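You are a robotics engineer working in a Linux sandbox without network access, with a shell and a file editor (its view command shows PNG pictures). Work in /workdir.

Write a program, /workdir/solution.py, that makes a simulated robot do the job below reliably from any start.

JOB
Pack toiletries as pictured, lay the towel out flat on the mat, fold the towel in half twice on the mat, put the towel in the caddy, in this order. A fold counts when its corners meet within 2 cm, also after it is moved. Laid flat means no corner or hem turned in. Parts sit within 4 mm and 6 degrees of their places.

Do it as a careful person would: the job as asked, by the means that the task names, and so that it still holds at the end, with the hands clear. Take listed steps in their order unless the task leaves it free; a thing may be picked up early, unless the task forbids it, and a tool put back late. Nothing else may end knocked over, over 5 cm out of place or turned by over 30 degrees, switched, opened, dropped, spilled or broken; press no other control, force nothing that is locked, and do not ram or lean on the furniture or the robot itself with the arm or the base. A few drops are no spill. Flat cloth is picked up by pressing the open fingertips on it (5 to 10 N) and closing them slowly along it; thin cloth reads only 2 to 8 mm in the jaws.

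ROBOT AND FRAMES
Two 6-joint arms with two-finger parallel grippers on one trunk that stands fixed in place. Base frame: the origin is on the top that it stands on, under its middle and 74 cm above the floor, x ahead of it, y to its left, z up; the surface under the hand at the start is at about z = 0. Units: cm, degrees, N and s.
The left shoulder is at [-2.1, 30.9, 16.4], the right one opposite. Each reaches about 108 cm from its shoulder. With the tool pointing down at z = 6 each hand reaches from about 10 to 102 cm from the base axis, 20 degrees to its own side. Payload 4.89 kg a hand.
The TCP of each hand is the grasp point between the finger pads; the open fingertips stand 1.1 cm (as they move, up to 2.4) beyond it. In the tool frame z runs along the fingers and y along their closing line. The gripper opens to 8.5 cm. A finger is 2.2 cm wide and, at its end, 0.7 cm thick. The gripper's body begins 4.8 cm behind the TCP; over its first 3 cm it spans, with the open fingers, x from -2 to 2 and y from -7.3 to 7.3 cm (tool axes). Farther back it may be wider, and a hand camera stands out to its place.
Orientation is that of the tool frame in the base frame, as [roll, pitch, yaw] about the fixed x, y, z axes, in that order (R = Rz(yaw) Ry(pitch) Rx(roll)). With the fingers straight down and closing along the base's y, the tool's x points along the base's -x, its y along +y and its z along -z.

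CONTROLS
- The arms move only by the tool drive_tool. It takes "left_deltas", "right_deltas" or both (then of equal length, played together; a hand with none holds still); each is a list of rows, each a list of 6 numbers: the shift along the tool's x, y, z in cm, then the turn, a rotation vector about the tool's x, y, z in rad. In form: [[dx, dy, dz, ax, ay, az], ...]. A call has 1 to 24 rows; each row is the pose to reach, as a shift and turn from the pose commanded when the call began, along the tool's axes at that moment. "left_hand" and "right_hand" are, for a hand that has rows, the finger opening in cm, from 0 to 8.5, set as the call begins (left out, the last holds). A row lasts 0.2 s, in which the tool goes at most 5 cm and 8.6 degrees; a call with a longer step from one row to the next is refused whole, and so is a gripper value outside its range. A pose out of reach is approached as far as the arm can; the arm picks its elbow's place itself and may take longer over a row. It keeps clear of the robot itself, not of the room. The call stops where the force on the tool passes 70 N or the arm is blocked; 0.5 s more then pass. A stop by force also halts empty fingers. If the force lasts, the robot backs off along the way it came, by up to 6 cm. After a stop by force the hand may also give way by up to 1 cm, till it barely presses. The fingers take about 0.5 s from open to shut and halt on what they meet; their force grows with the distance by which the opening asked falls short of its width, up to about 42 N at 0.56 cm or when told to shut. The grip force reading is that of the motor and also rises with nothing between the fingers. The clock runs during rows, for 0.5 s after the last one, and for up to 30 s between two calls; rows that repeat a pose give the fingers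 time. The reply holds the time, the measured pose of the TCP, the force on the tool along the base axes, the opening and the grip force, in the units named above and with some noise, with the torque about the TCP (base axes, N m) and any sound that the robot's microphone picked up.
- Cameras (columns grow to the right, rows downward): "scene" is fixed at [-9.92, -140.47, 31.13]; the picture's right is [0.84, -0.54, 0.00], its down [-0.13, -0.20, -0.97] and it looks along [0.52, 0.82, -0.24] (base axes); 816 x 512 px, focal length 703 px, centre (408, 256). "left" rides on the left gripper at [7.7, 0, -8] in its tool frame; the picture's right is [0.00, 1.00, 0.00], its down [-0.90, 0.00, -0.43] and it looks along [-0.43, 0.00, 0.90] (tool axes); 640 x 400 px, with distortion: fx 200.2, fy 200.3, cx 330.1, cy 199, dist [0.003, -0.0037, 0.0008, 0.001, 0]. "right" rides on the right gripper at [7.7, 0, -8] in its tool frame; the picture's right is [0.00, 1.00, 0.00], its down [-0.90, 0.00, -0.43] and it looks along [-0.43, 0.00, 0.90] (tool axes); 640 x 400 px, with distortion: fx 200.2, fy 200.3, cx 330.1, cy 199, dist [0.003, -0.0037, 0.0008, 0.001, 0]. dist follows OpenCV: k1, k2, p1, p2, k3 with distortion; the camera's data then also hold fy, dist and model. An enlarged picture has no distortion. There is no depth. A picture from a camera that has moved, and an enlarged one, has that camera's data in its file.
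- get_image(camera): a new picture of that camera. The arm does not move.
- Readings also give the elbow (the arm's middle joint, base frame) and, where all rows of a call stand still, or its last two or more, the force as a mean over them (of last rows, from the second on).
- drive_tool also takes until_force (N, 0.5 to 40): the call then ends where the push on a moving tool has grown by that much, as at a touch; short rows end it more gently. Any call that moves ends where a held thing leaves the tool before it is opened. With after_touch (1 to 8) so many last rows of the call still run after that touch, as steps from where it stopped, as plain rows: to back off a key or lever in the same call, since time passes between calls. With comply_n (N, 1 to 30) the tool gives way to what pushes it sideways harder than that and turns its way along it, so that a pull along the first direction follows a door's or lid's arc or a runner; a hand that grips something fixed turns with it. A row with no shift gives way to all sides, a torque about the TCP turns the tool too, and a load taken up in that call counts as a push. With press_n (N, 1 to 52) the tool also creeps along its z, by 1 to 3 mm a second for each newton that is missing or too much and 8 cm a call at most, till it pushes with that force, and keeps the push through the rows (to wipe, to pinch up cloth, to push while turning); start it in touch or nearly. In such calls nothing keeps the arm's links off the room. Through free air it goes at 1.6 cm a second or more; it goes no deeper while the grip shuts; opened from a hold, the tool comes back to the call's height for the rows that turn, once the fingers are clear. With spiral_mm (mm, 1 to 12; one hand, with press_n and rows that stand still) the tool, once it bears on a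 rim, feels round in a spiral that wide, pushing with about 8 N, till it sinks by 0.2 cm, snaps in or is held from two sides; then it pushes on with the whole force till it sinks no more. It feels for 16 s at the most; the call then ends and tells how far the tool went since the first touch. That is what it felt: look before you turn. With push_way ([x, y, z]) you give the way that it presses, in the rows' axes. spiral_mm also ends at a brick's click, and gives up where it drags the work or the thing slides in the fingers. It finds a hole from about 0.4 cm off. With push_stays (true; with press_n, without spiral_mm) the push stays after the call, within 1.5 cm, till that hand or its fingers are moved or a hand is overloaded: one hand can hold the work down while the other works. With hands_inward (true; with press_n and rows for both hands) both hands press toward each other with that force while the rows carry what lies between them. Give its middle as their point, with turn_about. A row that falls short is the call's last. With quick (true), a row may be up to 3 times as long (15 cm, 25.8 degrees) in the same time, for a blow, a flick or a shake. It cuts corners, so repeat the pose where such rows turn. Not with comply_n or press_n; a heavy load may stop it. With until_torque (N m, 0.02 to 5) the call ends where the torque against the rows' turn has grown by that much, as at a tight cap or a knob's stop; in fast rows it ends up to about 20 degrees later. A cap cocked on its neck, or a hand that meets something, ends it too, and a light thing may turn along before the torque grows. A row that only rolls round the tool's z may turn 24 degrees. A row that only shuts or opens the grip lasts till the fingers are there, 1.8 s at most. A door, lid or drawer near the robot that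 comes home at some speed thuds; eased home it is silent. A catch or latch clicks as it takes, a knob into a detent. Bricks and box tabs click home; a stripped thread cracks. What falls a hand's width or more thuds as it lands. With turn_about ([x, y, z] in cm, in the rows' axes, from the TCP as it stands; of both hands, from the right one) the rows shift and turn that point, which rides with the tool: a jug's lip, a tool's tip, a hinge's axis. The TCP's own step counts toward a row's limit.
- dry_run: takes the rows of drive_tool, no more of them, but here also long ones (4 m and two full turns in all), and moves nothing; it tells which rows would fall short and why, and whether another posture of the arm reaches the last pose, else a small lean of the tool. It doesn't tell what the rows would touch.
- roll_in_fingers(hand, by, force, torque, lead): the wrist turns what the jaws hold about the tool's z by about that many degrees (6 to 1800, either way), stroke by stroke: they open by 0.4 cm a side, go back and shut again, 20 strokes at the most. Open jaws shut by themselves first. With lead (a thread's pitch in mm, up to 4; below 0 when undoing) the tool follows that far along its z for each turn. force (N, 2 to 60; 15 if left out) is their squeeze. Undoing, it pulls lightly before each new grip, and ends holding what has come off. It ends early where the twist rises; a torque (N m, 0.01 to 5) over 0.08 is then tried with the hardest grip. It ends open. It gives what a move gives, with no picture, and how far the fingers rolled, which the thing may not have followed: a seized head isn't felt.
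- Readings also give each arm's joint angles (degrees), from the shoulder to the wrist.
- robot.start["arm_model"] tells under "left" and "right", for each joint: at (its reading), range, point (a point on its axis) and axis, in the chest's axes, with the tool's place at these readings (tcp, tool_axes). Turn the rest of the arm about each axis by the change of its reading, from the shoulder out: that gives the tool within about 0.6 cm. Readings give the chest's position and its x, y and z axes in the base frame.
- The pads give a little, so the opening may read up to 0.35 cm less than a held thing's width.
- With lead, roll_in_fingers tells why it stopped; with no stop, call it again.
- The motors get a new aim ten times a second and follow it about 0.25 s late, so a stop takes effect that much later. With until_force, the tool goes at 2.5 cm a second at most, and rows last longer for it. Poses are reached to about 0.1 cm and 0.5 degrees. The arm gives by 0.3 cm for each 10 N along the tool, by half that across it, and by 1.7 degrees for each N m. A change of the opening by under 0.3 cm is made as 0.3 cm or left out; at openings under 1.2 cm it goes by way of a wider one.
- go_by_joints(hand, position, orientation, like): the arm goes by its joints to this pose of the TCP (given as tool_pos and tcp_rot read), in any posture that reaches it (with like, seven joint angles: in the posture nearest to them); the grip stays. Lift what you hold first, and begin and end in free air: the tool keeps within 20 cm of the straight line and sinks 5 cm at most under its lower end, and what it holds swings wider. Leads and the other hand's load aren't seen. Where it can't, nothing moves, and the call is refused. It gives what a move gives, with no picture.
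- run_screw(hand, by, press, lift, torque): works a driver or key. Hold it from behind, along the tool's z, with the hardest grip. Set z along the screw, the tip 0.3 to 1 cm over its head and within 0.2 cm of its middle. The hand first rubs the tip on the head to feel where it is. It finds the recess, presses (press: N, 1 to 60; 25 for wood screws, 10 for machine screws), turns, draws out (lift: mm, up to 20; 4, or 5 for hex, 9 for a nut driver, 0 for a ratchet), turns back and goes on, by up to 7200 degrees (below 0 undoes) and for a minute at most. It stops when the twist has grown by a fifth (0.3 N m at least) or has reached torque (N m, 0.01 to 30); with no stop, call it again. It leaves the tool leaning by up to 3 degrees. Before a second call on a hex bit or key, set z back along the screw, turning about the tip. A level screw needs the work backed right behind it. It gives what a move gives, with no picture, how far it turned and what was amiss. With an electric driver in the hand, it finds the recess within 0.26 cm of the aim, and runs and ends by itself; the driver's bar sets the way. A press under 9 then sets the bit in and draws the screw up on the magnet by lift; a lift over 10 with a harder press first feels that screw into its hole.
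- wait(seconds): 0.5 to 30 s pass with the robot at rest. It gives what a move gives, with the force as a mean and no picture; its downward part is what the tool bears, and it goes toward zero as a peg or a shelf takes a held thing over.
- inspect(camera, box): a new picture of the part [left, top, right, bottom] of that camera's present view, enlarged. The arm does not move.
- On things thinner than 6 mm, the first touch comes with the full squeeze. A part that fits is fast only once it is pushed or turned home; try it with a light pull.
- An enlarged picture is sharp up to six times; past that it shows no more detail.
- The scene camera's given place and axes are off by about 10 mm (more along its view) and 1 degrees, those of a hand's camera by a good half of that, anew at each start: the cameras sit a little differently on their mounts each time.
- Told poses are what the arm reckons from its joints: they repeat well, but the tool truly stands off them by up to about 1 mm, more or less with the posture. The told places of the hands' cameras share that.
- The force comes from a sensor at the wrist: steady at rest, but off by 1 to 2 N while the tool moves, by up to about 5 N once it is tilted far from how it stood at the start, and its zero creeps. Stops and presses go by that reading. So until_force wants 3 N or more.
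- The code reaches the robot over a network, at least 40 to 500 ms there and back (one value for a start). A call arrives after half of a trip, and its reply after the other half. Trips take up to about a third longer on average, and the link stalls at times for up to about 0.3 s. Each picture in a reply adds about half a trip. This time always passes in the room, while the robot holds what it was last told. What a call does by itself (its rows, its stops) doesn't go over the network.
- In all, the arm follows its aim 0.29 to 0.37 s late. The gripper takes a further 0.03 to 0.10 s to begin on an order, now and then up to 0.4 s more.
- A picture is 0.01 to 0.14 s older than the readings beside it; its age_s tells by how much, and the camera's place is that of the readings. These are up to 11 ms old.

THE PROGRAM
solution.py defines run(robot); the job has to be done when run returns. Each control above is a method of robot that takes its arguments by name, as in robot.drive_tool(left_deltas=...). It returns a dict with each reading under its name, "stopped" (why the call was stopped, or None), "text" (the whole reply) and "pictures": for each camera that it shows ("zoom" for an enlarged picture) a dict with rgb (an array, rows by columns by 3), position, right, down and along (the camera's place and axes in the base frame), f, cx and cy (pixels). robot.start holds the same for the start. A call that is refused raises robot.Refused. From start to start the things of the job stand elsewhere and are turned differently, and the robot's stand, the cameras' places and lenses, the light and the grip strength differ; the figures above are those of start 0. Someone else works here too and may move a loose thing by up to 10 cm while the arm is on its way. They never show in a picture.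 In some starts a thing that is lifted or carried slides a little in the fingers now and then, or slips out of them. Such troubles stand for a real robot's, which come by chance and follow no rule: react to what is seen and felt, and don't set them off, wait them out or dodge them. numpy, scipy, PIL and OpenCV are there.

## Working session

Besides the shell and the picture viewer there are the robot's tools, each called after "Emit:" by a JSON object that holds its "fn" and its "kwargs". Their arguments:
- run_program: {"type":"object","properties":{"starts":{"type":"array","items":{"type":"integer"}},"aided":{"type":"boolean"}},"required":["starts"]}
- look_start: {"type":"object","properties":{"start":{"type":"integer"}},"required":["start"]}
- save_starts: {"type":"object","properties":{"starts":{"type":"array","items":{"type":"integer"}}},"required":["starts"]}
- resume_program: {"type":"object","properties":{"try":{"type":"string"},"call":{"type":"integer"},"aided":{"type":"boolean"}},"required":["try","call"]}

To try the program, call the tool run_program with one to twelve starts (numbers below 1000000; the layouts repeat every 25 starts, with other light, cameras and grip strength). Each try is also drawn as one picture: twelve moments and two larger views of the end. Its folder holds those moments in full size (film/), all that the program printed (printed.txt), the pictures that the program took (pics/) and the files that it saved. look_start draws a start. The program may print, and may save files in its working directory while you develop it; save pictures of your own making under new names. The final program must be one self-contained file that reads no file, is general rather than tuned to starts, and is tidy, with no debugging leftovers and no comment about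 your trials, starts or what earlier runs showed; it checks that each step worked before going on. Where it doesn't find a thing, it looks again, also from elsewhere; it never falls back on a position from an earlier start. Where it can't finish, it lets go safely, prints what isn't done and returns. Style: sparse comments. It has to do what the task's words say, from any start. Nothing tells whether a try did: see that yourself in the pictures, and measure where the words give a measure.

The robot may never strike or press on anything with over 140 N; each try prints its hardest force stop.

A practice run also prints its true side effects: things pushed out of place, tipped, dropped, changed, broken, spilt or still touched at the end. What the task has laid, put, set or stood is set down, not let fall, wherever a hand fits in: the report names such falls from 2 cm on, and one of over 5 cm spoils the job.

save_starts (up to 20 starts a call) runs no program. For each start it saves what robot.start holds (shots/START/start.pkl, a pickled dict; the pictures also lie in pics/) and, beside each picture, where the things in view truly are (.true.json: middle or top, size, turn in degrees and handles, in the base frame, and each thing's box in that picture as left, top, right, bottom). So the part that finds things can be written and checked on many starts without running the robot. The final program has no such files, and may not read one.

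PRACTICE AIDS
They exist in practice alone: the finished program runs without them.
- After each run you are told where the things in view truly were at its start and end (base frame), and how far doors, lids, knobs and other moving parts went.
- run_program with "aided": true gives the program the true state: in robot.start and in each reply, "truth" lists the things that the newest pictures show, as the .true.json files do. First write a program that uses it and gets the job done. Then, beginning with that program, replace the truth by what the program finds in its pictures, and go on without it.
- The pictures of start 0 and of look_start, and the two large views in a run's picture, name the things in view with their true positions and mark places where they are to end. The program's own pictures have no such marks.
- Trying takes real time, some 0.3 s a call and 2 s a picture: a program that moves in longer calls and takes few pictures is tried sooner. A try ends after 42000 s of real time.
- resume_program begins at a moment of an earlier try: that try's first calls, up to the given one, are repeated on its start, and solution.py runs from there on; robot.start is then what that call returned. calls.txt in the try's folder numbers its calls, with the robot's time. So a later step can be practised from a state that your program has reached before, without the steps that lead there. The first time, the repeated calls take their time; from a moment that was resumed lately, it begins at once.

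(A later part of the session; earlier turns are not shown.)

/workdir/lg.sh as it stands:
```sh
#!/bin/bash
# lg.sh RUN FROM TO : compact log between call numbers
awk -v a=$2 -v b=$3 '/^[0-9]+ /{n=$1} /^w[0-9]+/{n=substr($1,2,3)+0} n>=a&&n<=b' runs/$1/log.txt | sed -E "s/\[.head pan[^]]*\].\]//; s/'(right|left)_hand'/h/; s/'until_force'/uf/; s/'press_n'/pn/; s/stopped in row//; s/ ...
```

Emit:
{"fn": "run_program", "kwargs": {"starts": [30,33,37,38,41,42,44,54,59,64,67,69], "aided": true}}

```text
start 30: the program ran to its end; ended at 722 s after 361 calls; force stops 0; side effects: none; picture: runs/102_start30/film.png
truly, at the start (base frame, cm): caddy middle [36.5, -41.8, 1.6], turned -90.0 degrees; soap dish middle [31.5, -18.5, 1.3], turned -90.0 degrees; pink soap middle [40.0, -18.5, 1.6], turned -85.0 degrees; travel shampoo middle [46.0, -26.6, 5.1], turned 0.0 degrees; soap dish lid middle [48.3, -18.5, 1.5], turned -90.0 degrees; shampoo cap middle [35.0, -26.6, 1.3], turned 90.0 degrees; towel middle [32.9, 29.8, 0.4], its own corners [[20.6, 53.6, 0.5], [17.4, 9.7, 0.5], [44.8, 6.7, 0.4], [47.3, 49.8, 0.4]], 100% lying open; mat top [38.5, 17.0, 0.2], turned -90.0 degrees; caddy leaflet middle [64.7, -31.9, 13.3], turned -90.0 degrees; mosquito trap middle [47.0, 54.5, 6.8], turned -90.0 degrees; white toiletry tray middle [40.0, -21.0, 0.6], turned -90.0 degrees
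truly, at the end (base frame, cm): caddy middle [36.9, -42.4, 1.6], turned -93.0 degrees; soap dish middle [49.8, -39.3, 1.3], turned -94.0 degrees; travel shampoo middle [49.3, -48.9, 5.1], turned -94.0 degrees; soap dish lid middle [49.8, -39.3, 2.6], turned -94.0 degrees; shampoo cap middle [49.3, -48.9, 9.5], turned -63.0 degrees; towel middle [35.3, 9.0, 1.3], its own corners [[28.6, -0.9, 2.1], [29.1, -1.0, 0.4], [28.8, -1.8, 0.9], [28.8, -1.9, 1.5]], 28% lying open; mat top [38.5, 17.0, 0.2], turned -90.0 degrees; caddy top [32.2, -42.1, 0.4], turned -93.0 degrees; caddy leaflet middle [64.7, -31.9, 13.3], turned -90.0 degrees; white toiletry tray middle [40.0, -21.0, 0.6], turned -90.0 degrees; mosquito trap middle [47.0, 54.5, 6.8], turned -90.0 degrees

start 33: the program ran to its end; ended at 243 s after 140 calls; force stops 0; side effects: none; picture: runs/102_start33/film.png
truly, at the start (base frame, cm): caddy middle [31.1, -61.9, 1.6], turned -94.0 degrees; soap dish middle [31.5, -38.5, 1.3], turned -90.0 degrees; pink soap middle [40.0, -38.5, 1.6], turned -85.0 degrees; travel shampoo middle [46.0, -46.6, 5.1], turned 0.0 degrees; soap dish lid middle [48.3, -38.5, 1.5], turned -90.0 degrees; shampoo cap middle [35.0, -46.6, 1.3], turned 90.0 degrees; towel middle [37.8, 10.8, 0.5], its own corners [[23.0, 33.2, 1.0], [25.0, -10.7, 0.4], [52.3, -10.6, 0.4], [48.9, 29.9, 1.5]], 99% lying open; mat top [38.5, -3.0, 0.2], turned -90.0 degrees; caddy top [26.4, -61.5, 0.4], turned -94.0 degrees; white toiletry tray middle [40.0, -41.0, 0.6], turned -90.0 degrees; caddy leaflet middle [64.6, -52.0, 13.3], turned -90.0 degrees
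truly, at the end (base frame, cm): caddy middle [31.1, -61.9, 1.6], turned -94.0 degrees; soap dish middle [44.0, -58.9, 1.3], turned -95.0 degrees; pink soap middle [44.2, -58.8, 2.0], turned -94.0 degrees; travel shampoo middle [43.3, -68.6, 5.1], turned -94.0 degrees; soap dish lid middle [44.0, -58.9, 2.6], turned -94.0 degrees; shampoo cap middle [43.3, -68.6, 9.7], turned 89.0 degrees; towel middle [37.8, 10.8, 0.5], its own corners [[23.0, 33.2, 1.0], [25.0, -10.7, 0.4], [52.3, -10.6, 0.4], [48.9, 29.9, 1.5]], 99% lying open; mat top [38.5, -3.0, 0.2], turned -90.0 degrees; caddy top [26.4, -61.5, 0.4], turned -94.0 degrees; light switch rocker middle [73.5, -85.0, 45.3], turned to 7.0 degrees (shut -7.0, open 7.0); emergency lantern middle [47.3, 46.4, 7.5], turned -90.0 degrees; charging chart middle [63.8, 69.0, 18.7], turned -90.0 degrees; caddy leaflet middle [64.6, -52.0, 13.3], turned -90.0 degrees; green small plug middle [34.2, 58.5, 0.5], turned 0.0 degrees; green wide plug middle [29.8, 58.7, 0.5], turned 0.0 degrees; mosquito trap middle [47.0, 34.5, 6.8], turned -90.0 degrees
truly, parts that move: light switch rocker turns from -7 (shut) to 7 (open) degrees: 7 at the start, 7 to 7 on the way, 7 at the end
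Not done: packing the toiletries; laying out, folding and stowing the towel (the shampoo cap was not found).

start 37: the program ran to its end; ended at 414 s after 191 calls; force stops 0; side effects: none; picture: runs/102_start37/film.png
truly, at the start (base frame, cm): caddy middle [36.4, -41.8, 1.6], turned -87.0 degrees; soap dish middle [30.2, -18.6, 1.3], turned -90.0 degrees; pink soap middle [38.7, -18.6, 1.6], turned -85.0 degrees; travel shampoo middle [44.7, -26.7, 5.1], turned 0.0 degrees; soap dish lid middle [47.0, -18.6, 1.5], turned -90.0 degrees; shampoo cap middle [33.7, -26.7, 1.3], turned 90.0 degrees; towel middle [33.6, 30.9, 0.4], its own corners [[20.7, 54.5, 0.3], [18.6, 10.4, 0.4], [46.0, 8.0, 0.4], [47.7, 51.7, 0.2]], 100% lying open; mat top [38.5, 17.0, 0.2], turned -90.0 degrees; caddy leaflet middle [64.6, -32.0, 13.3], turned -90.0 degrees; white toiletry tray middle [38.7, -21.1, 0.6], turned -90.0 degrees
truly, at the end (base frame, cm): caddy middle [36.4, -41.8, 1.6], turned -88.0 degrees; soap dish middle [48.9, -37.4, 1.3], turned -88.0 degrees; pink soap middle [49.0, -37.3, 2.0], turned -86.0 degrees; travel shampoo middle [49.4, -47.0, 5.1], turned -88.0 degrees; soap dish lid middle [48.9, -37.4, 2.6], turned -88.0 degrees; shampoo cap middle [49.4, -47.0, 9.5], turned 92.0 degrees; towel middle [35.5, 9.5, 1.4], its own corners [[29.1, -0.3, 2.2], [29.5, -0.8, 0.4], [29.6, -1.3, 1.0], [29.6, -1.7, 1.6]], 28% lying open; mat top [38.5, 17.0, 0.2], turned -90.0 degrees; caddy top [31.7, -42.0, 0.4], turned -88.0 degrees; caddy leaflet middle [64.6, -32.0, 13.3], turned -90.0 degrees; white toiletry tray middle [38.7, -21.1, 0.6], turned -90.0 degrees; mosquito trap middle [46.2, 55.4, 6.8], turned -93.0 degrees

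start 38: the program ran to its end; ended at 373 s after 197 calls; force stops 0; side effects: none; picture: runs/102_start38/film.png
truly, at the start (base frame, cm): caddy middle [34.4, -92.1, 1.6], turned -85.0 degrees; soap dish middle [31.5, -68.5, 1.3], turned -90.0 degrees; pink soap middle [40.0, -68.5, 1.6], turned -85.0 degrees; travel shampoo middle [46.0, -76.6, 5.1], turned 0.0 degrees; soap dish lid middle [48.3, -68.5, 1.5], turned -90.0 degrees; shampoo cap middle [35.0, -76.6, 1.3], turned 90.0 degrees; towel middle [31.7, -20.2, 0.4], its own corners [[19.1, 2.9, 0.6], [17.1, -41.0, 0.4], [44.6, -42.6, 0.4], [45.1, 0.7, 0.1]], 100% lying open; mat top [38.5, -33.0, 0.2], turned -90.0 degrees; caddy top [29.7, -92.5, 0.4], turned -85.0 degrees; mosquito trap middle [47.0, 4.6, 6.9], turned -89.0 degrees; emergency lantern middle [47.3, 16.4, 7.5], turned -90.0 degrees; white toiletry tray middle [40.0, -71.0, 0.6], turned -90.0 degrees; green lead middle [32.0, 13.8, 0.2]; wifi router middle [48.1, 27.8, 7.3], turned -90.0 degrees; yellow lead middle [22.5, 10.3, 0.2]; green small plug middle [34.2, 28.5, 0.5], turned 0.0 degrees
truly, at the end (base frame, cm): caddy middle [34.4, -92.2, 1.6], turned -85.0 degrees; soap dish middle [46.8, -87.3, 1.3], turned -85.0 degrees; travel shampoo middle [47.6, -96.9, 5.1], turned -86.0 degrees; soap dish lid middle [46.8, -87.3, 2.6], turned -85.0 degrees; shampoo cap middle [47.6, -96.9, 9.5], turned 94.0 degrees; towel middle [32.3, -41.1, 1.3], its own corners [[24.5, -50.1, 2.1], [25.2, -50.4, 0.4], [25.4, -51.6, 0.9], [25.1, -51.6, 1.4]], 28% lying open; mat top [38.5, -33.0, 0.2], turned -90.0 degrees; caddy top [29.7, -92.5, 0.4], turned -85.0 degrees; charging chart middle [63.9, 39.0, 18.7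], turned -90.0 degrees; wifi router middle [48.1, 27.8, 7.3], turned -90.0 degrees; green small plug middle [34.2, 28.5, 0.5], turned 0.0 degrees; green wide plug middle [29.8, 28.7, 0.5], turned 0.0 degrees; yellow small plug middle [24.7, 24.2, 0.6], turned 0.0 degrees; emergency lantern middle [47.3, 16.4, 7.5], turned -90.0 degrees; mosquito trap middle [47.0, 4.4, 6.8], turned -89.0 degrees

start 41: the program ran to its end; ended at 288 s after 154 calls; force stops 0; side effects: none; picture: runs/102_start41/film.png
truly, at the start (base frame, cm): caddy middle [36.0, -41.6, 1.6], turned -90.0 degrees; soap dish middle [31.5, -18.5, 1.3], turned -90.0 degrees; pink soap middle [40.0, -18.5, 1.6], turned -85.0 degrees; travel shampoo middle [46.0, -26.6, 5.1], turned 0.0 degrees; soap dish lid middle [48.3, -18.5, 1.5], turned -90.0 degrees; shampoo cap middle [35.0, -26.6, 1.3], turned 90.0 degrees; towel middle [38.4, 29.2, 0.4], its own corners [[26.7, 53.2, 0.3], [22.6, 9.3, 0.4], [50.0, 5.8, 0.4], [53.2, 49.7, 0.9]], 100% lying open; mat top [38.5, 17.0, 0.2], turned -90.0 degrees; caddy top [31.3, -41.6, 0.4], turned -90.0 degrees; caddy leaflet middle [64.6, -32.0, 13.3], turned -90.0 degrees; white toiletry tray middle [40.0, -21.0, 0.6], turned -90.0 degrees
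truly, at the end (base frame, cm): caddy middle [36.0, -41.6, 1.6], turned -90.0 degrees; soap dish middle [48.8, -37.7, 1.3], turned -90.0 degrees; pink soap middle [48.7, -37.6, 2.0], turned -90.0 degrees; travel shampoo middle [48.7, -47.4, 5.1], turned -90.0 degrees; soap dish lid middle [48.8, -37.7, 2.6], turned -90.0 degrees; shampoo cap middle [48.6, -47.4, 9.7], turned 93.0 degrees; towel middle [38.4, 29.2, 0.4], its own corners [[26.7, 53.2, 0.3], [22.6, 9.3, 0.4], [50.0, 5.8, 0.4], [53.2, 49.7, 0.9]], 100% lying open; mat top [38.5, 17.0, 0.2], turned -90.0 degrees; caddy top [31.3, -41.6, 0.4], turned -90.0 degrees; caddy leaflet middle [64.6, -32.0, 13.3], turned -90.0 degrees; white toiletry tray middle [40.0, -21.0, 0.6], turned -90.0 degrees; mosquito trap middle [47.0, 54.5, 6.8], turned -90.0 degrees; emergency lantern middle [47.3, 66.4, 7.5], turned -90.0 degrees; green lead middle [32.0, 63.8, 0.2]; yellow lead middle [22.5, 60.3, 0.2]
Not done: packing the toiletries; laying out, folding and stowing the towel (the shampoo cap was not found).

start 42: the program ran to its end; ended at 399 s after 207 calls; force stops 0; side effects: none; picture: runs/102_start42/film.png
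truly, at the start (base frame, cm): caddy middle [34.6, -91.5, 1.6], turned -93.0 degrees; soap dish middle [31.5, -68.5, 1.3], turned -90.0 degrees; pink soap middle [40.0, -68.5, 1.6], turned -85.0 degrees; travel shampoo middle [46.0, -76.6, 5.1], turned 0.0 degrees; soap dish lid middle [48.3, -68.5, 1.5], turned -90.0 degrees; shampoo cap middle [35.0, -76.6, 1.3], turned 90.0 degrees; towel middle [33.9, -18.8, 0.4], its own corners [[19.5, 3.6, 0.7], [20.9, -40.5, 0.4], [48.5, -40.1, 0.4], [45.4, 1.9, 1.4]], 100% lying open; mat top [38.5, -33.0, 0.2], turned -90.0 degrees; caddy top [29.9, -91.3, 0.4], turned -93.0 degrees; mosquito trap middle [46.2, 6.6, 6.8], turned -98.0 degrees; white toiletry tray middle [40.0, -71.0, 0.6], turned -90.0 degrees; emergency lantern middle [47.3, 16.4, 7.5], turned -90.0 degrees; green lead middle [32.0, 13.8, 0.2]; yellow lead middle [22.5, 10.3, 0.2]; caddy leaflet middle [64.6, -82.0, 13.3], turned -90.0 degrees; wifi router middle [48.1, 27.8, 7.3], turned -90.0 degrees
truly, at the end (base frame, cm): caddy middle [34.6, -91.6, 1.6], turned -93.0 degrees; soap dish middle [47.5, -88.5, 1.3], turned -93.0 degrees; pink soap middle [47.6, -88.6, 2.0], turned -91.0 degrees; travel shampoo middle [46.9, -98.1, 5.1], turned -93.0 degrees; soap dish lid middle [47.5, -88.5, 2.6], turned -93.0 degrees; shampoo cap middle [46.9, -98.1, 9.5], turned 88.0 degrees; towel middle [35.7, -40.8, 1.4], its own corners [[29.6, -51.1, 2.2], [30.1, -51.4, 0.4], [29.3, -51.4, 1.2], [30.3, -51.8, 2.1]], 27% lying open; mat top [38.5, -33.0, 0.2], turned -90.0 degrees; caddy top [29.9, -91.3, 0.4], turned -93.0 degrees; charging chart middle [63.9, 39.0, 18.7], turned -90.0 degrees; battery pack middle [47.1, 61.2, 6.9], turned -90.0 degrees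; wifi router middle [48.1, 27.8, 7.3], turned -90.0 degrees; green small plug middle [34.2, 28.5, 0.5], turned 0.0 degrees; green wide plug middle [29.8, 28.7, 0.5], turned 0.0 degrees; yellow small plug middle [24.7, 24.2, 0.6], turned 0.0 degrees; emergency lantern middle [47.3, 16.4, 7.5], turned -90.0 degrees

start 44: the program ran to its end; ended at 494 s after 256 calls; force stops 1, the hardest at 182 N; side effects: none; picture: runs/102_start44/film.png
truly, at the start (base frame, cm): caddy middle [36.5, -37.1, 1.6], turned -92.0 degrees; soap dish middle [22.2, -14.2, 1.3], turned -87.0 degrees; pink soap middle [30.7, -13.8, 1.6], turned -82.0 degrees; travel shampoo middle [37.1, -21.6, 5.1], turned 3.0 degrees; soap dish lid middle [39.0, -13.4, 1.5], turned -87.0 degrees; shampoo cap middle [26.1, -22.1, 1.3], turned 93.0 degrees; towel middle [37.0, 34.7, 0.5], its own corners [[17.9, 53.5, 0.3], [27.9, 11.3, 0.4], [54.9, 16.2, 0.4], [44.6, 54.8, 2.0]], 100% lying open; mat top [38.5, 22.0, 0.2], turned -90.0 degrees; caddy top [31.8, -36.9, 0.4], turned -92.0 degrees; caddy leaflet middle [64.6, -27.0, 13.3], turned -90.0 degrees; white toiletry tray middle [30.8, -16.3, 0.6], turned -87.0 degrees
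truly, at the end (base frame, cm): caddy middle [36.5, -37.1, 1.6], turned -92.0 degrees; soap dish middle [49.3, -33.7, 1.3], turned -92.0 degrees; pink soap middle [49.4, -33.9, 2.0], turned -92.0 degrees; travel shampoo middle [49.0, -43.4, 5.1], turned -93.0 degrees; soap dish lid middle [49.3, -33.7, 2.6], turned -92.0 degrees; shampoo cap middle [49.0, -43.4, 9.5], turned 97.0 degrees; towel middle [35.7, 14.6, 1.3], its own corners [[30.1, 4.1, 2.3], [30.4, 3.9, 0.4], [30.2, 3.4, 1.2], [30.7, 3.0, 1.8]], 27% lying open; mat top [38.5, 22.0, 0.2], turned -90.0 degrees; caddy top [31.8, -36.9, 0.4], turned -92.0 degrees; caddy leaflet middle [64.6, -27.0, 13.3], turned -90.0 degrees; mosquito trap middle [47.0, 59.5, 6.8], turned -90.0 degrees; white toiletry tray middle [30.8, -16.3, 0.6], turned -87.0 degrees

start 54: the program ran to its end; ended at 491 s after 266 calls; force stops 0; side effects: none; picture: runs/102_start54/film.png
truly, at the start (base frame, cm): caddy middle [35.3, -51.2, 1.6], turned -92.0 degrees; soap dish middle [31.5, -28.5, 1.3], turned -90.0 degrees; pink soap middle [40.0, -28.5, 1.6], turned -85.0 degrees; travel shampoo middle [46.0, -36.6, 5.1], turned 0.0 degrees; soap dish lid middle [48.3, -28.5, 1.5], turned -90.0 degrees; shampoo cap middle [35.0, -36.6, 1.3], turned 90.0 degrees; towel middle [33.2, 20.2, 0.4], its own corners [[20.4, 43.8, 0.5], [18.2, -0.3, 0.4], [45.7, -2.5, 0.4], [47.0, 40.6, 0.1]], 100% lying open; mat top [38.5, 7.0, 0.2], turned -90.0 degrees; caddy top [30.6, -51.0, 0.4], turned -92.0 degrees; caddy leaflet middle [64.6, -42.0, 13.3], turned -90.0 degrees; white toiletry tray middle [40.0, -31.0, 0.6], turned -90.0 degrees
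truly, at the end (base frame, cm): caddy middle [35.4, -51.2, 1.6], turned -92.0 degrees; soap dish middle [48.4, -47.7, 1.3], turned -92.0 degrees; pink soap middle [48.4, -47.9, 2.0], turned -92.0 degrees; travel shampoo middle [46.0, -36.6, 5.1], turned 0.0 degrees; soap dish lid middle [48.4, -48.4, 2.8], turned -92.0 degrees; shampoo cap middle [35.0, -36.6, 1.3], turned 90.0 degrees; towel middle [33.2, 20.2, 0.4], its own corners [[20.4, 43.8, 0.5], [18.2, -0.3, 0.4], [45.7, -2.5, 0.4], [47.0, 40.6, 0.1]], 100% lying open; mat top [38.5, 7.0, 0.2], turned -90.0 degrees; caddy top [30.7, -51.0, 0.4], turned -92.0 degrees; caddy leaflet middle [64.6, -42.0, 13.3], turned -90.0 degrees; white toiletry tray middle [40.0, -31.0, 0.6], turned -90.0 degrees; mosquito trap middle [46.8, 44.6, 6.9], turned -91.0 degrees; green lead middle [32.0, 53.8, 0.2]; yellow lead middle [22.5, 50.3, 0.2]
Not done: packing the toiletries; laying out, folding and stowing the towel (the dish lid would not go into its place).

start 59: the program ran to its end; ended at 438 s after 203 calls; force stops 1, the hardest at 70 N; side effects: none; picture: runs/102_start59/film.png
truly, at the start (base frame, cm): caddy middle [33.4, -92.8, 1.6], turned -93.0 degrees; soap dish middle [28.5, -68.5, 1.3], turned -91.0 degrees; pink soap middle [37.0, -68.7, 1.6], turned -86.0 degrees; travel shampoo middle [42.8, -76.9, 5.1], turned -1.0 degrees; soap dish lid middle [45.3, -68.9, 1.5], turned -91.0 degrees; shampoo cap middle [31.8, -76.7, 1.3], turned 89.0 degrees; towel middle [42.1, -21.4, 0.4], its own corners [[27.9, 1.2, 0.3], [28.6, -43.0, 0.4], [56.2, -43.2, 0.4], [54.9, 0.8, 0.8]], 100% lying open; mat top [38.5, -33.0, 0.2], turned -90.0 degrees; caddy top [28.7, -92.5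, 0.4], turned -93.0 degrees; mosquito trap middle [46.7, 4.7, 6.8], turned -93.0 degrees; emergency lantern middle [47.3, 16.4, 7.5], turned -90.0 degrees; green lead middle [32.0, 13.8, 0.2]; wifi router middle [48.1, 27.8, 7.3], turned -90.0 degrees; white toiletry tray middle [37.0, -71.2, 0.6], turned -91.0 degrees; yellow lead middle [22.5, 10.3, 0.2]; green small plug middle [34.2, 28.5, 0.5], turned 0.0 degrees
truly, at the end (base frame, cm): caddy middle [23.4, -93.2, 1.6], turned -95.0 degrees; soap dish middle [35.7, -90.5, 1.6], turned -93.0 degrees; pink soap middle [37.0, -68.7, 1.6], turned -86.0 degrees; travel shampoo middle [42.8, -76.9, 5.1], turned -1.0 degrees; soap dish lid middle [45.3, -68.9, 1.5], turned -91.0 degrees; shampoo cap middle [31.8, -76.7, 1.3], turned 89.0 degrees; towel middle [42.1, -21.4, 0.4], its own corners [[27.9, 1.2, 0.3], [28.6, -43.0, 0.4], [56.2, -43.2, 0.4], [54.9, 0.8, 0.8]], 100% lying open; mat top [38.5, -33.0, 0.2], turned -90.0 degrees; caddy top [18.7, -92.8, 0.4], turned -95.0 degrees; white toiletry tray middle [37.0, -71.2, 0.6], turned -91.0 degrees; caddy leaflet middle [64.3, -81.9, 13.3], turned -90.0 degrees; battery pack middle [47.1, 61.2, 6.9], turned -90.0 degrees; charging chart middle [63.9, 39.0, 18.7], turned -90.0 degrees
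Not done: packing the toiletries; laying out, folding and stowing the towel (the soap dish would not go into its place).

start 64: the program ran to its end; ended at 421 s after 198 calls; force stops 0; side effects: none; picture: runs/102_start64/film.png
truly, at the start (base frame, cm): caddy middle [33.2, -91.1, 1.6], turned -89.0 degrees; soap dish middle [31.5, -68.5, 1.3], turned -90.0 degrees; pink soap middle [40.0, -68.5, 1.6], turned -85.0 degrees; travel shampoo middle [46.0, -76.6, 5.1], turned 0.0 degrees; soap dish lid middle [48.3, -68.5, 1.5], turned -90.0 degrees; shampoo cap middle [35.0, -76.6, 1.3], turned 90.0 degrees; towel middle [33.8, -19.8, 0.4], its own corners [[23.7, 5.0, 0.8], [16.6, -38.5, 0.3], [43.6, -44.0, 0.4], [50.4, -0.5, 0.3]], 100% lying open; mat top [38.5, -33.0, 0.2], turned -90.0 degrees; caddy top [28.5, -91.2, 0.4], turned -89.0 degrees; mosquito trap middle [47.0, 4.5, 6.8], turned -90.0 degrees; emergency lantern middle [47.3, 16.4, 7.5], turned -90.0 degrees; green lead middle [32.0, 13.8, 0.2]; wifi router middle [48.1, 27.8, 7.3], turned -90.0 degrees; yellow lead middle [22.5, 10.3, 0.2]; white toiletry tray middle [40.0, -71.0, 0.6], turned -90.0 degrees; green small plug middle [34.2, 28.5, 0.5], turned 0.0 degrees
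truly, at the end (base frame, cm): caddy middle [26.8, -90.4, 1.6], turned -91.0 degrees; soap dish middle [37.9, -88.1, 2.0], turned -91.0 degrees; pink soap middle [40.0, -68.5, 1.6], turned -85.0 degrees; travel shampoo middle [46.0, -76.6, 5.1], turned 0.0 degrees; soap dish lid middle [48.3, -68.5, 1.5], turned -90.0 degrees; shampoo cap middle [35.0, -76.6, 1.3], turned 90.0 degrees; towel middle [33.8, -19.8, 0.4], its own corners [[23.7, 5.0, 0.8], [16.6, -38.5, 0.3], [43.6, -44.0, 0.4], [50.4, -0.5, 0.3]], 100% lying open; mat top [38.5, -33.0, 0.2], turned -90.0 degrees; caddy top [22.1, -90.3, 0.4], turned -91.0 degrees; white toiletry tray middle [40.0, -71.0, 0.6], turned -90.0 degrees; caddy leaflet middle [64.9, -82.5, 13.3], turned -90.0 degrees; battery pack middle [47.1, 61.2, 6.9], turned -90.0 degrees; charging chart middle [63.9, 39.0, 18.7], turned -90.0 degrees
Not done: packing the toiletries; laying out, folding and stowing the towel (the soap dish would not go into its place).

start 67: the program ran to its end; ended at 262 s after 143 calls; force stops 0; side effects: none; picture: runs/102_start67/film.png
truly, at the start (base frame, cm): caddy middle [34.6, -91.5, 1.6], turned -93.0 degrees; soap dish middle [31.5, -68.5, 1.3], turned -90.0 degrees; pink soap middle [40.0, -68.5, 1.6], turned -85.0 degrees; travel shampoo middle [46.0, -76.6, 5.1], turned 0.0 degrees; soap dish lid middle [48.3, -68.5, 1.5], turned -90.0 degrees; shampoo cap middle [35.0, -76.6, 1.3], turned 90.0 degrees; towel middle [33.9, -18.8, 0.4], its own corners [[19.5, 3.6, 0.7], [20.9, -40.5, 0.4], [48.5, -40.1, 0.4], [45.4, 1.9, 1.4]], 100% lying open; mat top [38.5, -33.0, 0.2], turned -90.0 degrees; caddy top [29.9, -91.3, 0.4], turned -93.0 degrees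; mosquito trap middle [46.2, 6.6, 6.8], turned -98.0 degrees; emergency lantern middle [47.3, 16.4, 7.5], turned -90.0 degrees; green lead middle [32.0, 13.8, 0.2]; yellow lead middle [22.5, 10.3, 0.2]; white toiletry tray middle [40.0, -71.0, 0.6], turned -90.0 degrees; wifi router middle [48.1, 27.8, 7.3], turned -90.0 degrees; yellow small plug middle [24.7, 24.2, 0.6], turned 0.0 degrees
truly, at the end (base frame, cm): caddy middle [34.6, -91.6, 1.6], turned -94.0 degrees; soap dish middle [47.6, -88.6, 1.3], turned -94.0 degrees; pink soap middle [47.6, -88.7, 2.0], turned -95.0 degrees; travel shampoo middle [46.9, -98.2, 5.1], turned -93.0 degrees; soap dish lid middle [47.6, -88.6, 2.6], turned -94.0 degrees; shampoo cap middle [46.9, -98.2, 9.7], turned 83.0 degrees; towel middle [33.9, -18.8, 0.4], its own corners [[19.5, 3.6, 0.7], [20.9, -40.5, 0.4], [48.5, -40.1, 0.4], [45.4, 1.9, 1.4]], 100% lying open; mat top [38.5, -33.0, 0.2], turned -90.0 degrees; caddy top [29.9, -91.4, 0.4], turned -94.0 degrees; caddy leaflet middle [64.6, -82.0, 13.3], turned -90.0 degrees; white toiletry tray middle [40.0, -71.0, 0.6], turned -90.0 degrees; battery pack middle [47.1, 61.2, 6.9], turned -90.0 degrees; charging chart middle [63.9, 39.0, 18.7], turned -90.0 degrees
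Not done: packing the toiletries; laying out, folding and stowing the towel (the shampoo cap was not found).

start 69: the program ran to its end; ended at 265 s after 130 calls; force stops 0; side effects: travel shampoo cap on the floor; picture: runs/102_start69/film.png
truly, at the start (base frame, cm): caddy middle [36.5, -37.1, 1.6], turned -92.0 degrees; soap dish middle [22.2, -14.2, 1.3], turned -87.0 degrees; pink soap middle [30.7, -13.8, 1.6], turned -82.0 degrees; travel shampoo middle [37.1, -21.6, 5.1], turned 3.0 degrees; soap dish lid middle [39.0, -13.4, 1.5], turned -87.0 degrees; shampoo cap middle [26.1, -22.1, 1.3], turned 93.0 degrees; towel middle [37.0, 34.7, 0.5], its own corners [[17.9, 53.5, 0.3], [27.9, 11.3, 0.4], [54.9, 16.2, 0.4], [44.6, 54.8, 2.0]], 100% lying open; mat top [38.5, 22.0, 0.2], turned -90.0 degrees; caddy top [31.8, -36.9, 0.4], turned -92.0 degrees; caddy leaflet middle [64.6, -27.0, 13.3], turned -90.0 degrees; white toiletry tray middle [30.8, -16.3, 0.6], turned -87.0 degrees; mosquito trap middle [47.0, 59.5, 6.8], turned -90.0 degrees
truly, at the end (base frame, cm): caddy middle [36.5, -37.1, 1.6], turned -92.0 degrees; soap dish middle [49.3, -33.7, 1.3], turned -92.0 degrees; travel shampoo middle [49.0, -43.3, 5.1], turned -92.0 degrees; soap dish lid middle [49.3, -33.7, 2.6], turned -92.0 degrees; towel middle [37.0, 34.7, 0.5], its own corners [[17.9, 53.5, 0.3], [27.9, 11.3, 0.4], [54.9, 16.2, 0.4], [44.6, 54.8, 2.0]], 100% lying open; mat top [38.5, 22.0, 0.2], turned -90.0 degrees; caddy top [31.8, -36.9, 0.4], turned -92.0 degrees; white toiletry tray middle [30.8, -16.3, 0.6], turned -87.0 degrees; mosquito trap middle [47.0, 59.5, 6.8], turned -90.0 degrees; caddy leaflet middle [64.6, -27.0, 13.3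], turned -90.0 degrees; emergency lantern middle [47.3, 71.4, 7.5], turned -90.0 degrees; green lead middle [32.0, 68.8, 0.2]
Not done: packing the toiletries; laying out, folding and stowing the towel (the shampoo cap was not found).
```

```bash
cd /workdir && python3 s2.py 102 | tee -a tmp/history.txt | sed 's/SB@//g' | cut -c1-700; grep -n "STOP" runs/102_start44/log.txt | grep -v touch | cut -c1-250
```

```text
30: [soap dish h4.1] 25:_drop [soap h1.6] 46:_drop [dish lid h1.6] 68:_drop [shampoo cap h2.1] 112:_drop 124:grip 136:grip 148:grip 160:grip 172:grip 184:grip 196:grip 208:grip 220:grip 232:grip 244:grip 256:pack 268:pack f f p0.56 p0.43 @341 once (-0.6 -1.3)(-0.3 -0.8) p0.92 @358 twice (-0.5 0.1)(-0.3 -0.8)(-0.3 -0.9) =1.0 t3.0
33: [soap dish h1.2] 25:_drop [soap h1.4] 46:_drop [dish lid h1.7] 68:_drop [shampoo h1.6] 94:_drop [shampoo cap h1.5] 115:_drop # UNFINISHED the shampoo cap was not found
37: [soap dish h1.3] 25:_drop [soap h2.5] 47:_drop [dish lid h2.1] 69:_drop f f p0.6 p0.48 @169 once (-0.5 -1.2)(0.1 -0.5) p1.24 @188 twice (-0.4 0.5)(0.1 -0.5)(0.1 -0.9) =1.5 t3.3
38: [soap dish h3.8] 25:_drop [soap h1.8] 46:_drop 59:pick [dish lid h1.4] 76:_drop [shampoo h1.4] 102:_drop f f p0.47 p0.39 @175 once (-0.6 -1.8)(0.3 -1.2) p1.13 @194 twice (-0.7 0.3)(0.2 -1.2)(-0.1 -1.2) =1.7 t3.5
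41: [soap dish h3.9] 25:_drop [soap h1.3] 46:_drop 59:pick [dish lid h2.7] 76:_drop [shampoo h2.5] 102:_drop [shampoo cap h1.3] 123:_drop # UNFINISHED the shampoo cap was not found
42: [soap dish h2.3] 25:_drop [soap h2.4] 46:_drop [dish lid h1.7] 68:_drop [shampoo h1.4] 106:_drop f f p0.45 p0.58 @187 once (-0.2 -0.9)(-0.7 0.1) p1.15 @204 twice (-0.5 0.3)(-0.8 0.0)(0.2 -0.4) =1.1 t3.7
44: [soap dish h2.1] 26:_drop [soap h3.6] 48:_drop [dish lid h1.2] 70:_drop STOP@93 93:carry STOP@103 105:pack 117:pack 129:pack STOP@162 162:place f f p0.44 p0.48 @234 once (-0.2 -1.1)(-0.2 -0.5) p1.16 @253 twice (-0.3 0.2)(-0.2 -0.5)(0.3 -0.9) =1.3 t3.2
54: [soap dish h3.7] 25:_drop [soap h3.1] 46:_drop [dish lid h2.1] 68:_drop 81:press_home 94:press_home 107:press_home 120:press_home 133:press_home 146:press_home 159:press_home 172:press_home 185:press_home 198:press_home 211:press_home 224:press_home 237:press_home 250:press_home 263:press_home # UNFINISHED the dish lid would not go into its place
59: STOP@23 23:_drop 35:pack 47:pack 59:pack 71:pack 83:pack 95:pack 107:pack 119:pack 131:pack 143:pack 155:pack 167:pack 179:pack STOP@188 188:carry STOP@200 200:grip # UNFINISHED the soap dish would not go into its place
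64: [soap dish h4.1] 25:_drop 39:grip 51:pack 63:pack 74:grip 85:grip 96:grip 107:grip 118:grip 129:grip 140:grip 151:grip 162:grip 173:grip 184:grip 195:grip # UNFINISHED the soap dish would not go into its place
67: [soap dish h1.6] 25:_drop [soap h2.1] 46:_drop [dish lid h1.6] 68:_drop [shampoo cap h1.8] 112:_drop # UNFINISHED the shampoo cap was not found
69: [soap dish h3.4] 26:_drop [soap h3.7] 48:_drop [dish lid h2.1] 70:_drop [shampoo cap h1.4] 115:_drop # UNFINISHED the shampoo cap was not found
174:93 carry r t=162.8 p=[37.32, -23.69, 13.0] r=[179.9, -0.1, 169.1] F=[-0.1, 0.1, -0.1] o=2.08 g=0.0  STOP row 6 (right hand): the held thing left the tool; the commanded pose is now the measured one 
194:103 put_down r t=186.9 p=[36.84, -37.33, 6.81] r=[-179.9, 0.1, -122.6] F=[0.2, 0.1, -0.3] o=2.88 g=0.1 {'until_force': 4} STOP row 4 (right hand): the force on the tool passed its limit at 182 N (the readings are from after the stop); the command
290:162 place r t=305.2 p=[42.45, -37.94, 13.66] r=[-179.9, 0.0, 87.6] F=[0.2, -0.6, 0.3] o=1.96 g=0.2  STOP row 8 (right hand): the held thing left the tool; the commanded pose is now the measured one ['heard: thud']
```

```bash
cd /workdir && ./lg.sh 102_start44 92 132 170 | grep -v "genexpr\|hollow\|^w"; echo; ./lg.sh 102_start59 22 48 170 | grep -v "genexpr\|hollow\|^w"
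```

```text
92 grip r t=161.2 p=[36.93,-21.69,8.89] r=[-179.6,0.1,-176.9] F=[-1.0,-0.5,3.1] o=2.8 g=18.1 {h: 2.1} 
 = travel shampoo [37.1,-21.7,5.1] 3.0 0
93 carry r t=162.8 p=[37.32,-23.69,13.0] r=[169.1] F=[-0.1,0.1,-0.1] o=2.08 g=0.0 STOP row 6 (right hand): the held thing left the tool; the commanded pose is now the mea
 = travel shampoo [29.8,-22.1,2.8] 2.0 87
 = shampoo cap [24.8,-22.2,1.3] 93.0 0
 # SETBACK carry:expect(arrived)
94 rise r t=163.9 p=[37.28,-23.71,14.51] r=[169.1] F=[0.2,-0.5,-0.1] o=2.08 g=0.0 
 # upright shampoo [ 30.14 -22.24 -1.49 2.99] 4.82
 # other [ 34.19 -21.99 2.53 -178.11] 86.95 0.44
 # resettle shampoo [ 29.64 -22.14 2.77 1.89] [9.1 2.73 4.34] 0 [ 36.81 -37.2 2.57 57.56]
100 grip r t=180.0 p=[29.52,-22.28,3.48] r=[-179.7,-0.2,-178.1] F=[-0.2,-0.4,0.1] o=4.8 g=0.1 {uf: 6} 
101 grip r t=181.7 p=[29.61,-22.21,3.5] r=[-179.7,-0.2,-178.1] F=[0.0,-0.5,0.2] o=2.8 g=17.4 {h: 2.0} 
 = travel shampoo [29.7,-22.2,2.8] 12.0 87
 = shampoo cap [24.8,-22.2,1.3] 91.0 1
102 carry r t=185.6 p=[36.73,-37.34,7.41] r=[-179.7,-0.1,-122.6] F=[0.0,-0.1,-0.6] o=2.8 g=17.8 
 = travel shampoo [36.9,-37.2,6.4] 63.0 84
 = shampoo cap [24.8,-22.2,1.3] 91.0 0
103 put_down r t=186.9 p=[36.84,-37.33,6.81] r=[-122.6] F=[0.2,0.1,-0.3] o=2.88 g=0.1 {uf: 4} STOP row 4 (right hand): the force on the tool passed its limit at 182 N (th
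 = travel shampoo [36.9,-37.3,2.6] -3.0 90
104 put_down r t=188.1 p=[36.81,-37.32,6.9] r=[-179.7,-0.1,-122.6] F=[0.0,-0.9,0.4] o=4.48 g=0.0 {h: 4.5} 
 = travel shampoo [36.9,-37.3,2.6] -2.0 90
105 resettle r t=190.2 p=[36.79,-37.33,11.89] r=[-179.7,-0.1,-122.6] F=[-0.1,-0.2,0.0] o=4.48 g=0.0 
 # SETBACK pack:raise Setback
106 rise r t=191.5 p=[36.76,-37.31,14.5] r=[-179.7,-0.1,-122.6] F=[-0.3,-0.2,-0.2] o=4.48 g=0.1 
 # upright shampoo [ 37.22 -36.57 -0.6 56.93] 3.89
 # other [ 39.22 -33.45 2.47 -122.61] 89.48 0.27
 # resettle shampoo [ 36.77 -37.28 2.51 -122.61] [9.1 2.73 4.34] 0 [ 36.94 -34.2 2.57 -92.44]
112 grip r t=207.8 p=[36.72,-37.27,3.13] r=[-179.7,-0.2,57.4] F=[-0.1,0.1,0.1] o=4.76 g=0.0 {uf: 6} 
113 grip r t=209.2 p=[36.71,-37.27,3.13] r=[-179.7,-0.2,57.4] F=[0.0,-0.3,0.4] o=2.8 g=18.4 {h: 2.0} 
 = travel shampoo [36.8,-37.3,2.6] -31.0 90
114 carry r t=211.7 p=[36.97,-34.18,4.81] r=[-179.4,-0.1,87.3] F=[0.0,-0.7,-0.9] o=2.8 g=18.2 
 = travel shampoo [37.0,-34.2,3.8] 79.0 87
115 put_down r t=213.3 p=[36.93,-34.21,3.77] r=[-179.4,0.0,87.3] F=[0.4,-0.4,-0.7] o=2.8 g=17.8 {uf: 4} STOP row 5 (right hand): touch 
 = travel shampoo [37.0,-34.2,2.8] 83.0 88
116 put_down r t=214.8 p=[36.94,-34.21,3.78] r=[-179.4,0.0,87.3] F=[0.4,-0.4,0.3] o=4.44 g=0.1 {h: 4.4} 
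 = travel shampoo [37.0,-34.1,2.6] 16.0 90
117 resettle r t=216.9 p=[37.0,-34.25,8.76] r=[-179.6,0.0,87.3] F=[-0.1,-0.4,0.3] o=4.44 g=0.0 
 # SETBACK pack:raise Setback
118 rise r t=218.5 p=[36.96,-34.24,14.56] r=[-179.6,0.0,87.3] F=[0.3,-0.2,0.0] o=4.44 g=0.2 
 # upright shampoo [ 36.84 -33.38 -0.7 92.37] 5.13
 # other [ 37.08 -29.49 2.5 -92.81] 89.32 0.93
 # resettle shampoo [ 36.85 -34.04 2.56 -92.81] [9.1 2.73 4.34] 52 [ 36.6 -42.2 4.95 -92.44]
124 grip r t=231.5 p=[36.81,-35.56,3.07] r=[179.7,-51.8,87.6] F=[1.0,0.2,1.4] o=4.72 g=0.0 {uf: 6} 
125 grip r t=232.8 p=[36.81,-35.57,3.08] r=[179.7,-51.8,87.6] F=[0.9,-0.1,1.4] o=2.8 g=18.1 {h: 2.0} 
 = travel shampoo [36.9,-34.1,2.6] 130.0 90
126 carry r t=237.2 p=[36.68,-41.67,8.15] r=[-179.6,38.2,88.0] F=[-1.3,-0.6,-1.1] o=2.8 g=17.9 
 = travel shampoo [36.7,-42.1,6.6] 87.0 0
127 put_down r t=239.0 p=[36.7,-41.73,6.59] r=[-179.7,38.3,87.9] F=[-0.6,-1.3,0.3] o=2.8 g=18.0 {uf: 4} STOP row 6 (right hand): touch 
 = travel shampoo [36.7,-42.2,5.1] 87.0 0
128 put_down r t=240.1 p=[36.7,-41.73,6.58] r=[-179.7,38.3,87.9] F=[-1.3,-0.9,-0.4] o=4.44 g=0.1 {h: 4.4} 
129 resettle r t=242.2 p=[36.84,-38.63,10.56] r=[-179.6,38.3,88.0] F=[-1.7,-1.0,-0.5] o=4.44 g=0.0 
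 # SETBACK pack:raise Setback
130 rise r t=243.6 p=[36.83,-38.59,14.49] r=[-179.7,38.3,87.9] F=[-1.1,-1.1,-0.8] o=4.44 g=0.1 

23 _drop r t=49.9 p=[46.2,-89.61,7.71] r=[86.7] F=[0.0,-0.4,0.1] o=4.52 g=0.0 STOP row 9 (right hand): the held thing left the tool; the commanded pose is now the measure
 = soap dish [45.3,-89.5,1.7] -93.0 9
 # SETBACK _drop:expect(arm.move(at_height(arm.pose,goal[2,3] + a
24 rise r t=51.8 p=[46.2,-89.6,14.45] r=[86.7] F=[-0.3,0.3,-0.5] o=4.52 g=0.0 
 # upright soap dish [ 45.44 -89.58 0.16 87.36] 1.72
 # other [ 45.01 -89.47 0.98 -92.65] 11.12 0.49
 # resettle soap dish [ 45.17 -89.49 1.79 -92.65] [8.6 5.8 1.65] 0 [ 33.9 -89.74 1.22 -93.34]
30 grip r t=64.9 p=[45.14,-89.5,3.36] r=[-179.9,-0.2,87.2] F=[0.0,-0.5,0.2] o=7.85 g=0.1 {uf: 6} 
31 grip r t=70.9 p=[45.12,-89.52,3.44] r=[-179.8,-0.2,87.2] F=[0.8,0.5,0.9] o=5.84 g=21.1 {h: 5.1} 
 = caddy [34.3,-92.8,1.6] -93.0 0
 = soap dish [45.4,-89.6,1.8] -93.0 13
32 carry r t=74.7 p=[33.83,-89.72,6.83] r=[179.6,-0.4,86.7] F=[0.1,0.2,-4.7] o=5.84 g=21.7 
 = caddy [22.9,-92.9,4.9] -94.0 1
 = soap dish [34.1,-89.9,5.2] -94.0 12
33 put_down r t=77.8 p=[33.81,-89.77,3.39] r=[86.7] F=[-0.4,0.2,-0.5] o=5.84 g=21.2 {uf: 4} STOP row 12 (right hand): touch 
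 = caddy [22.9,-93.0,1.6] -94.0 0
 = soap dish [34.1,-89.9,1.8] -94.0 13
34 put_down r t=79.0 p=[33.81,-89.77,3.39] r=[86.7] F=[0.1,0.6,0.0] o=7.49 g=0.2 {h: 7.4} 
 = soap dish [34.1,-89.9,1.7] -94.0 11
35 resettle r t=81.1 p=[33.79,-89.73,8.39] r=[86.7] F=[0.2,0.1,0.1] o=7.49 g=0.1 
 # SETBACK pack:raise Setback
36 rise r t=82.9 p=[33.78,-89.79,14.49] r=[86.7] F=[-0.6,-0.2,-0.5] o=7.49 g=0.0 
 # upright soap dish [ 33.93 -89.82 0.79 85.84] 1.13
 # other [ 33.86 -89.83 0.86 86.12] 13.63 0.81
 # resettle soap dish [ 34.05 -89.84 1.66 -93.88] [8.6 5.8 1.65] 0 [ 33.9 -89.74 1.22 -93.34]
42 grip r t=95.4 p=[34.42,-89.82,3.32] r=[-166.5,0.1,86.4] F=[-0.3,0.2,2.1] o=7.89 g=0.3 {uf: 6} 
43 grip r t=97.3 p=[34.38,-89.84,3.31] r=[-166.4,0.1,86.4] F=[-1.3,1.0,2.7] o=5.61 g=18.8 {h: 5.1} 
 = caddy [23.5,-92.9,1.6] -94.0 0
 = soap dish [34.3,-89.6,2.7] -95.0 34
44 carry r t=99.5 p=[33.87,-89.66,7.1] r=[-179.8,0.2,87.0] F=[0.0,0.5,-0.5] o=5.61 g=18.2 
 = caddy [23.5,-92.9,1.6] -93.0 0
 = soap dish [33.9,-89.4,6.5] -94.0 21
45 put_down r t=102.4 p=[33.87,-89.7,3.72] r=[87.0] F=[-0.5,0.5,-0.4] o=5.54 g=17.5 {uf: 4} STOP row 11 (right hand): touch 
 = soap dish [33.9,-89.4,3.1] -94.0 22
46 put_down r t=103.6 p=[33.87,-89.71,3.74] r=[87.0] F=[-0.4,0.3,-0.1] o=7.13 g=0.1 {h: 7.1} 
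 = soap dish [34.1,-89.7,2.6] -94.0 32
47 resettle r t=105.8 p=[33.84,-89.72,8.75] r=[87.0] F=[0.0,0.2,-0.6] o=7.13 g=0.1 
 # SETBACK pack:raise Setback
48 rise r t=107.7 p=[33.84,-89.72,14.51] r=[87.0] F=[-0.3,0.1,-0.6] o=7.13 g=0.0 
```

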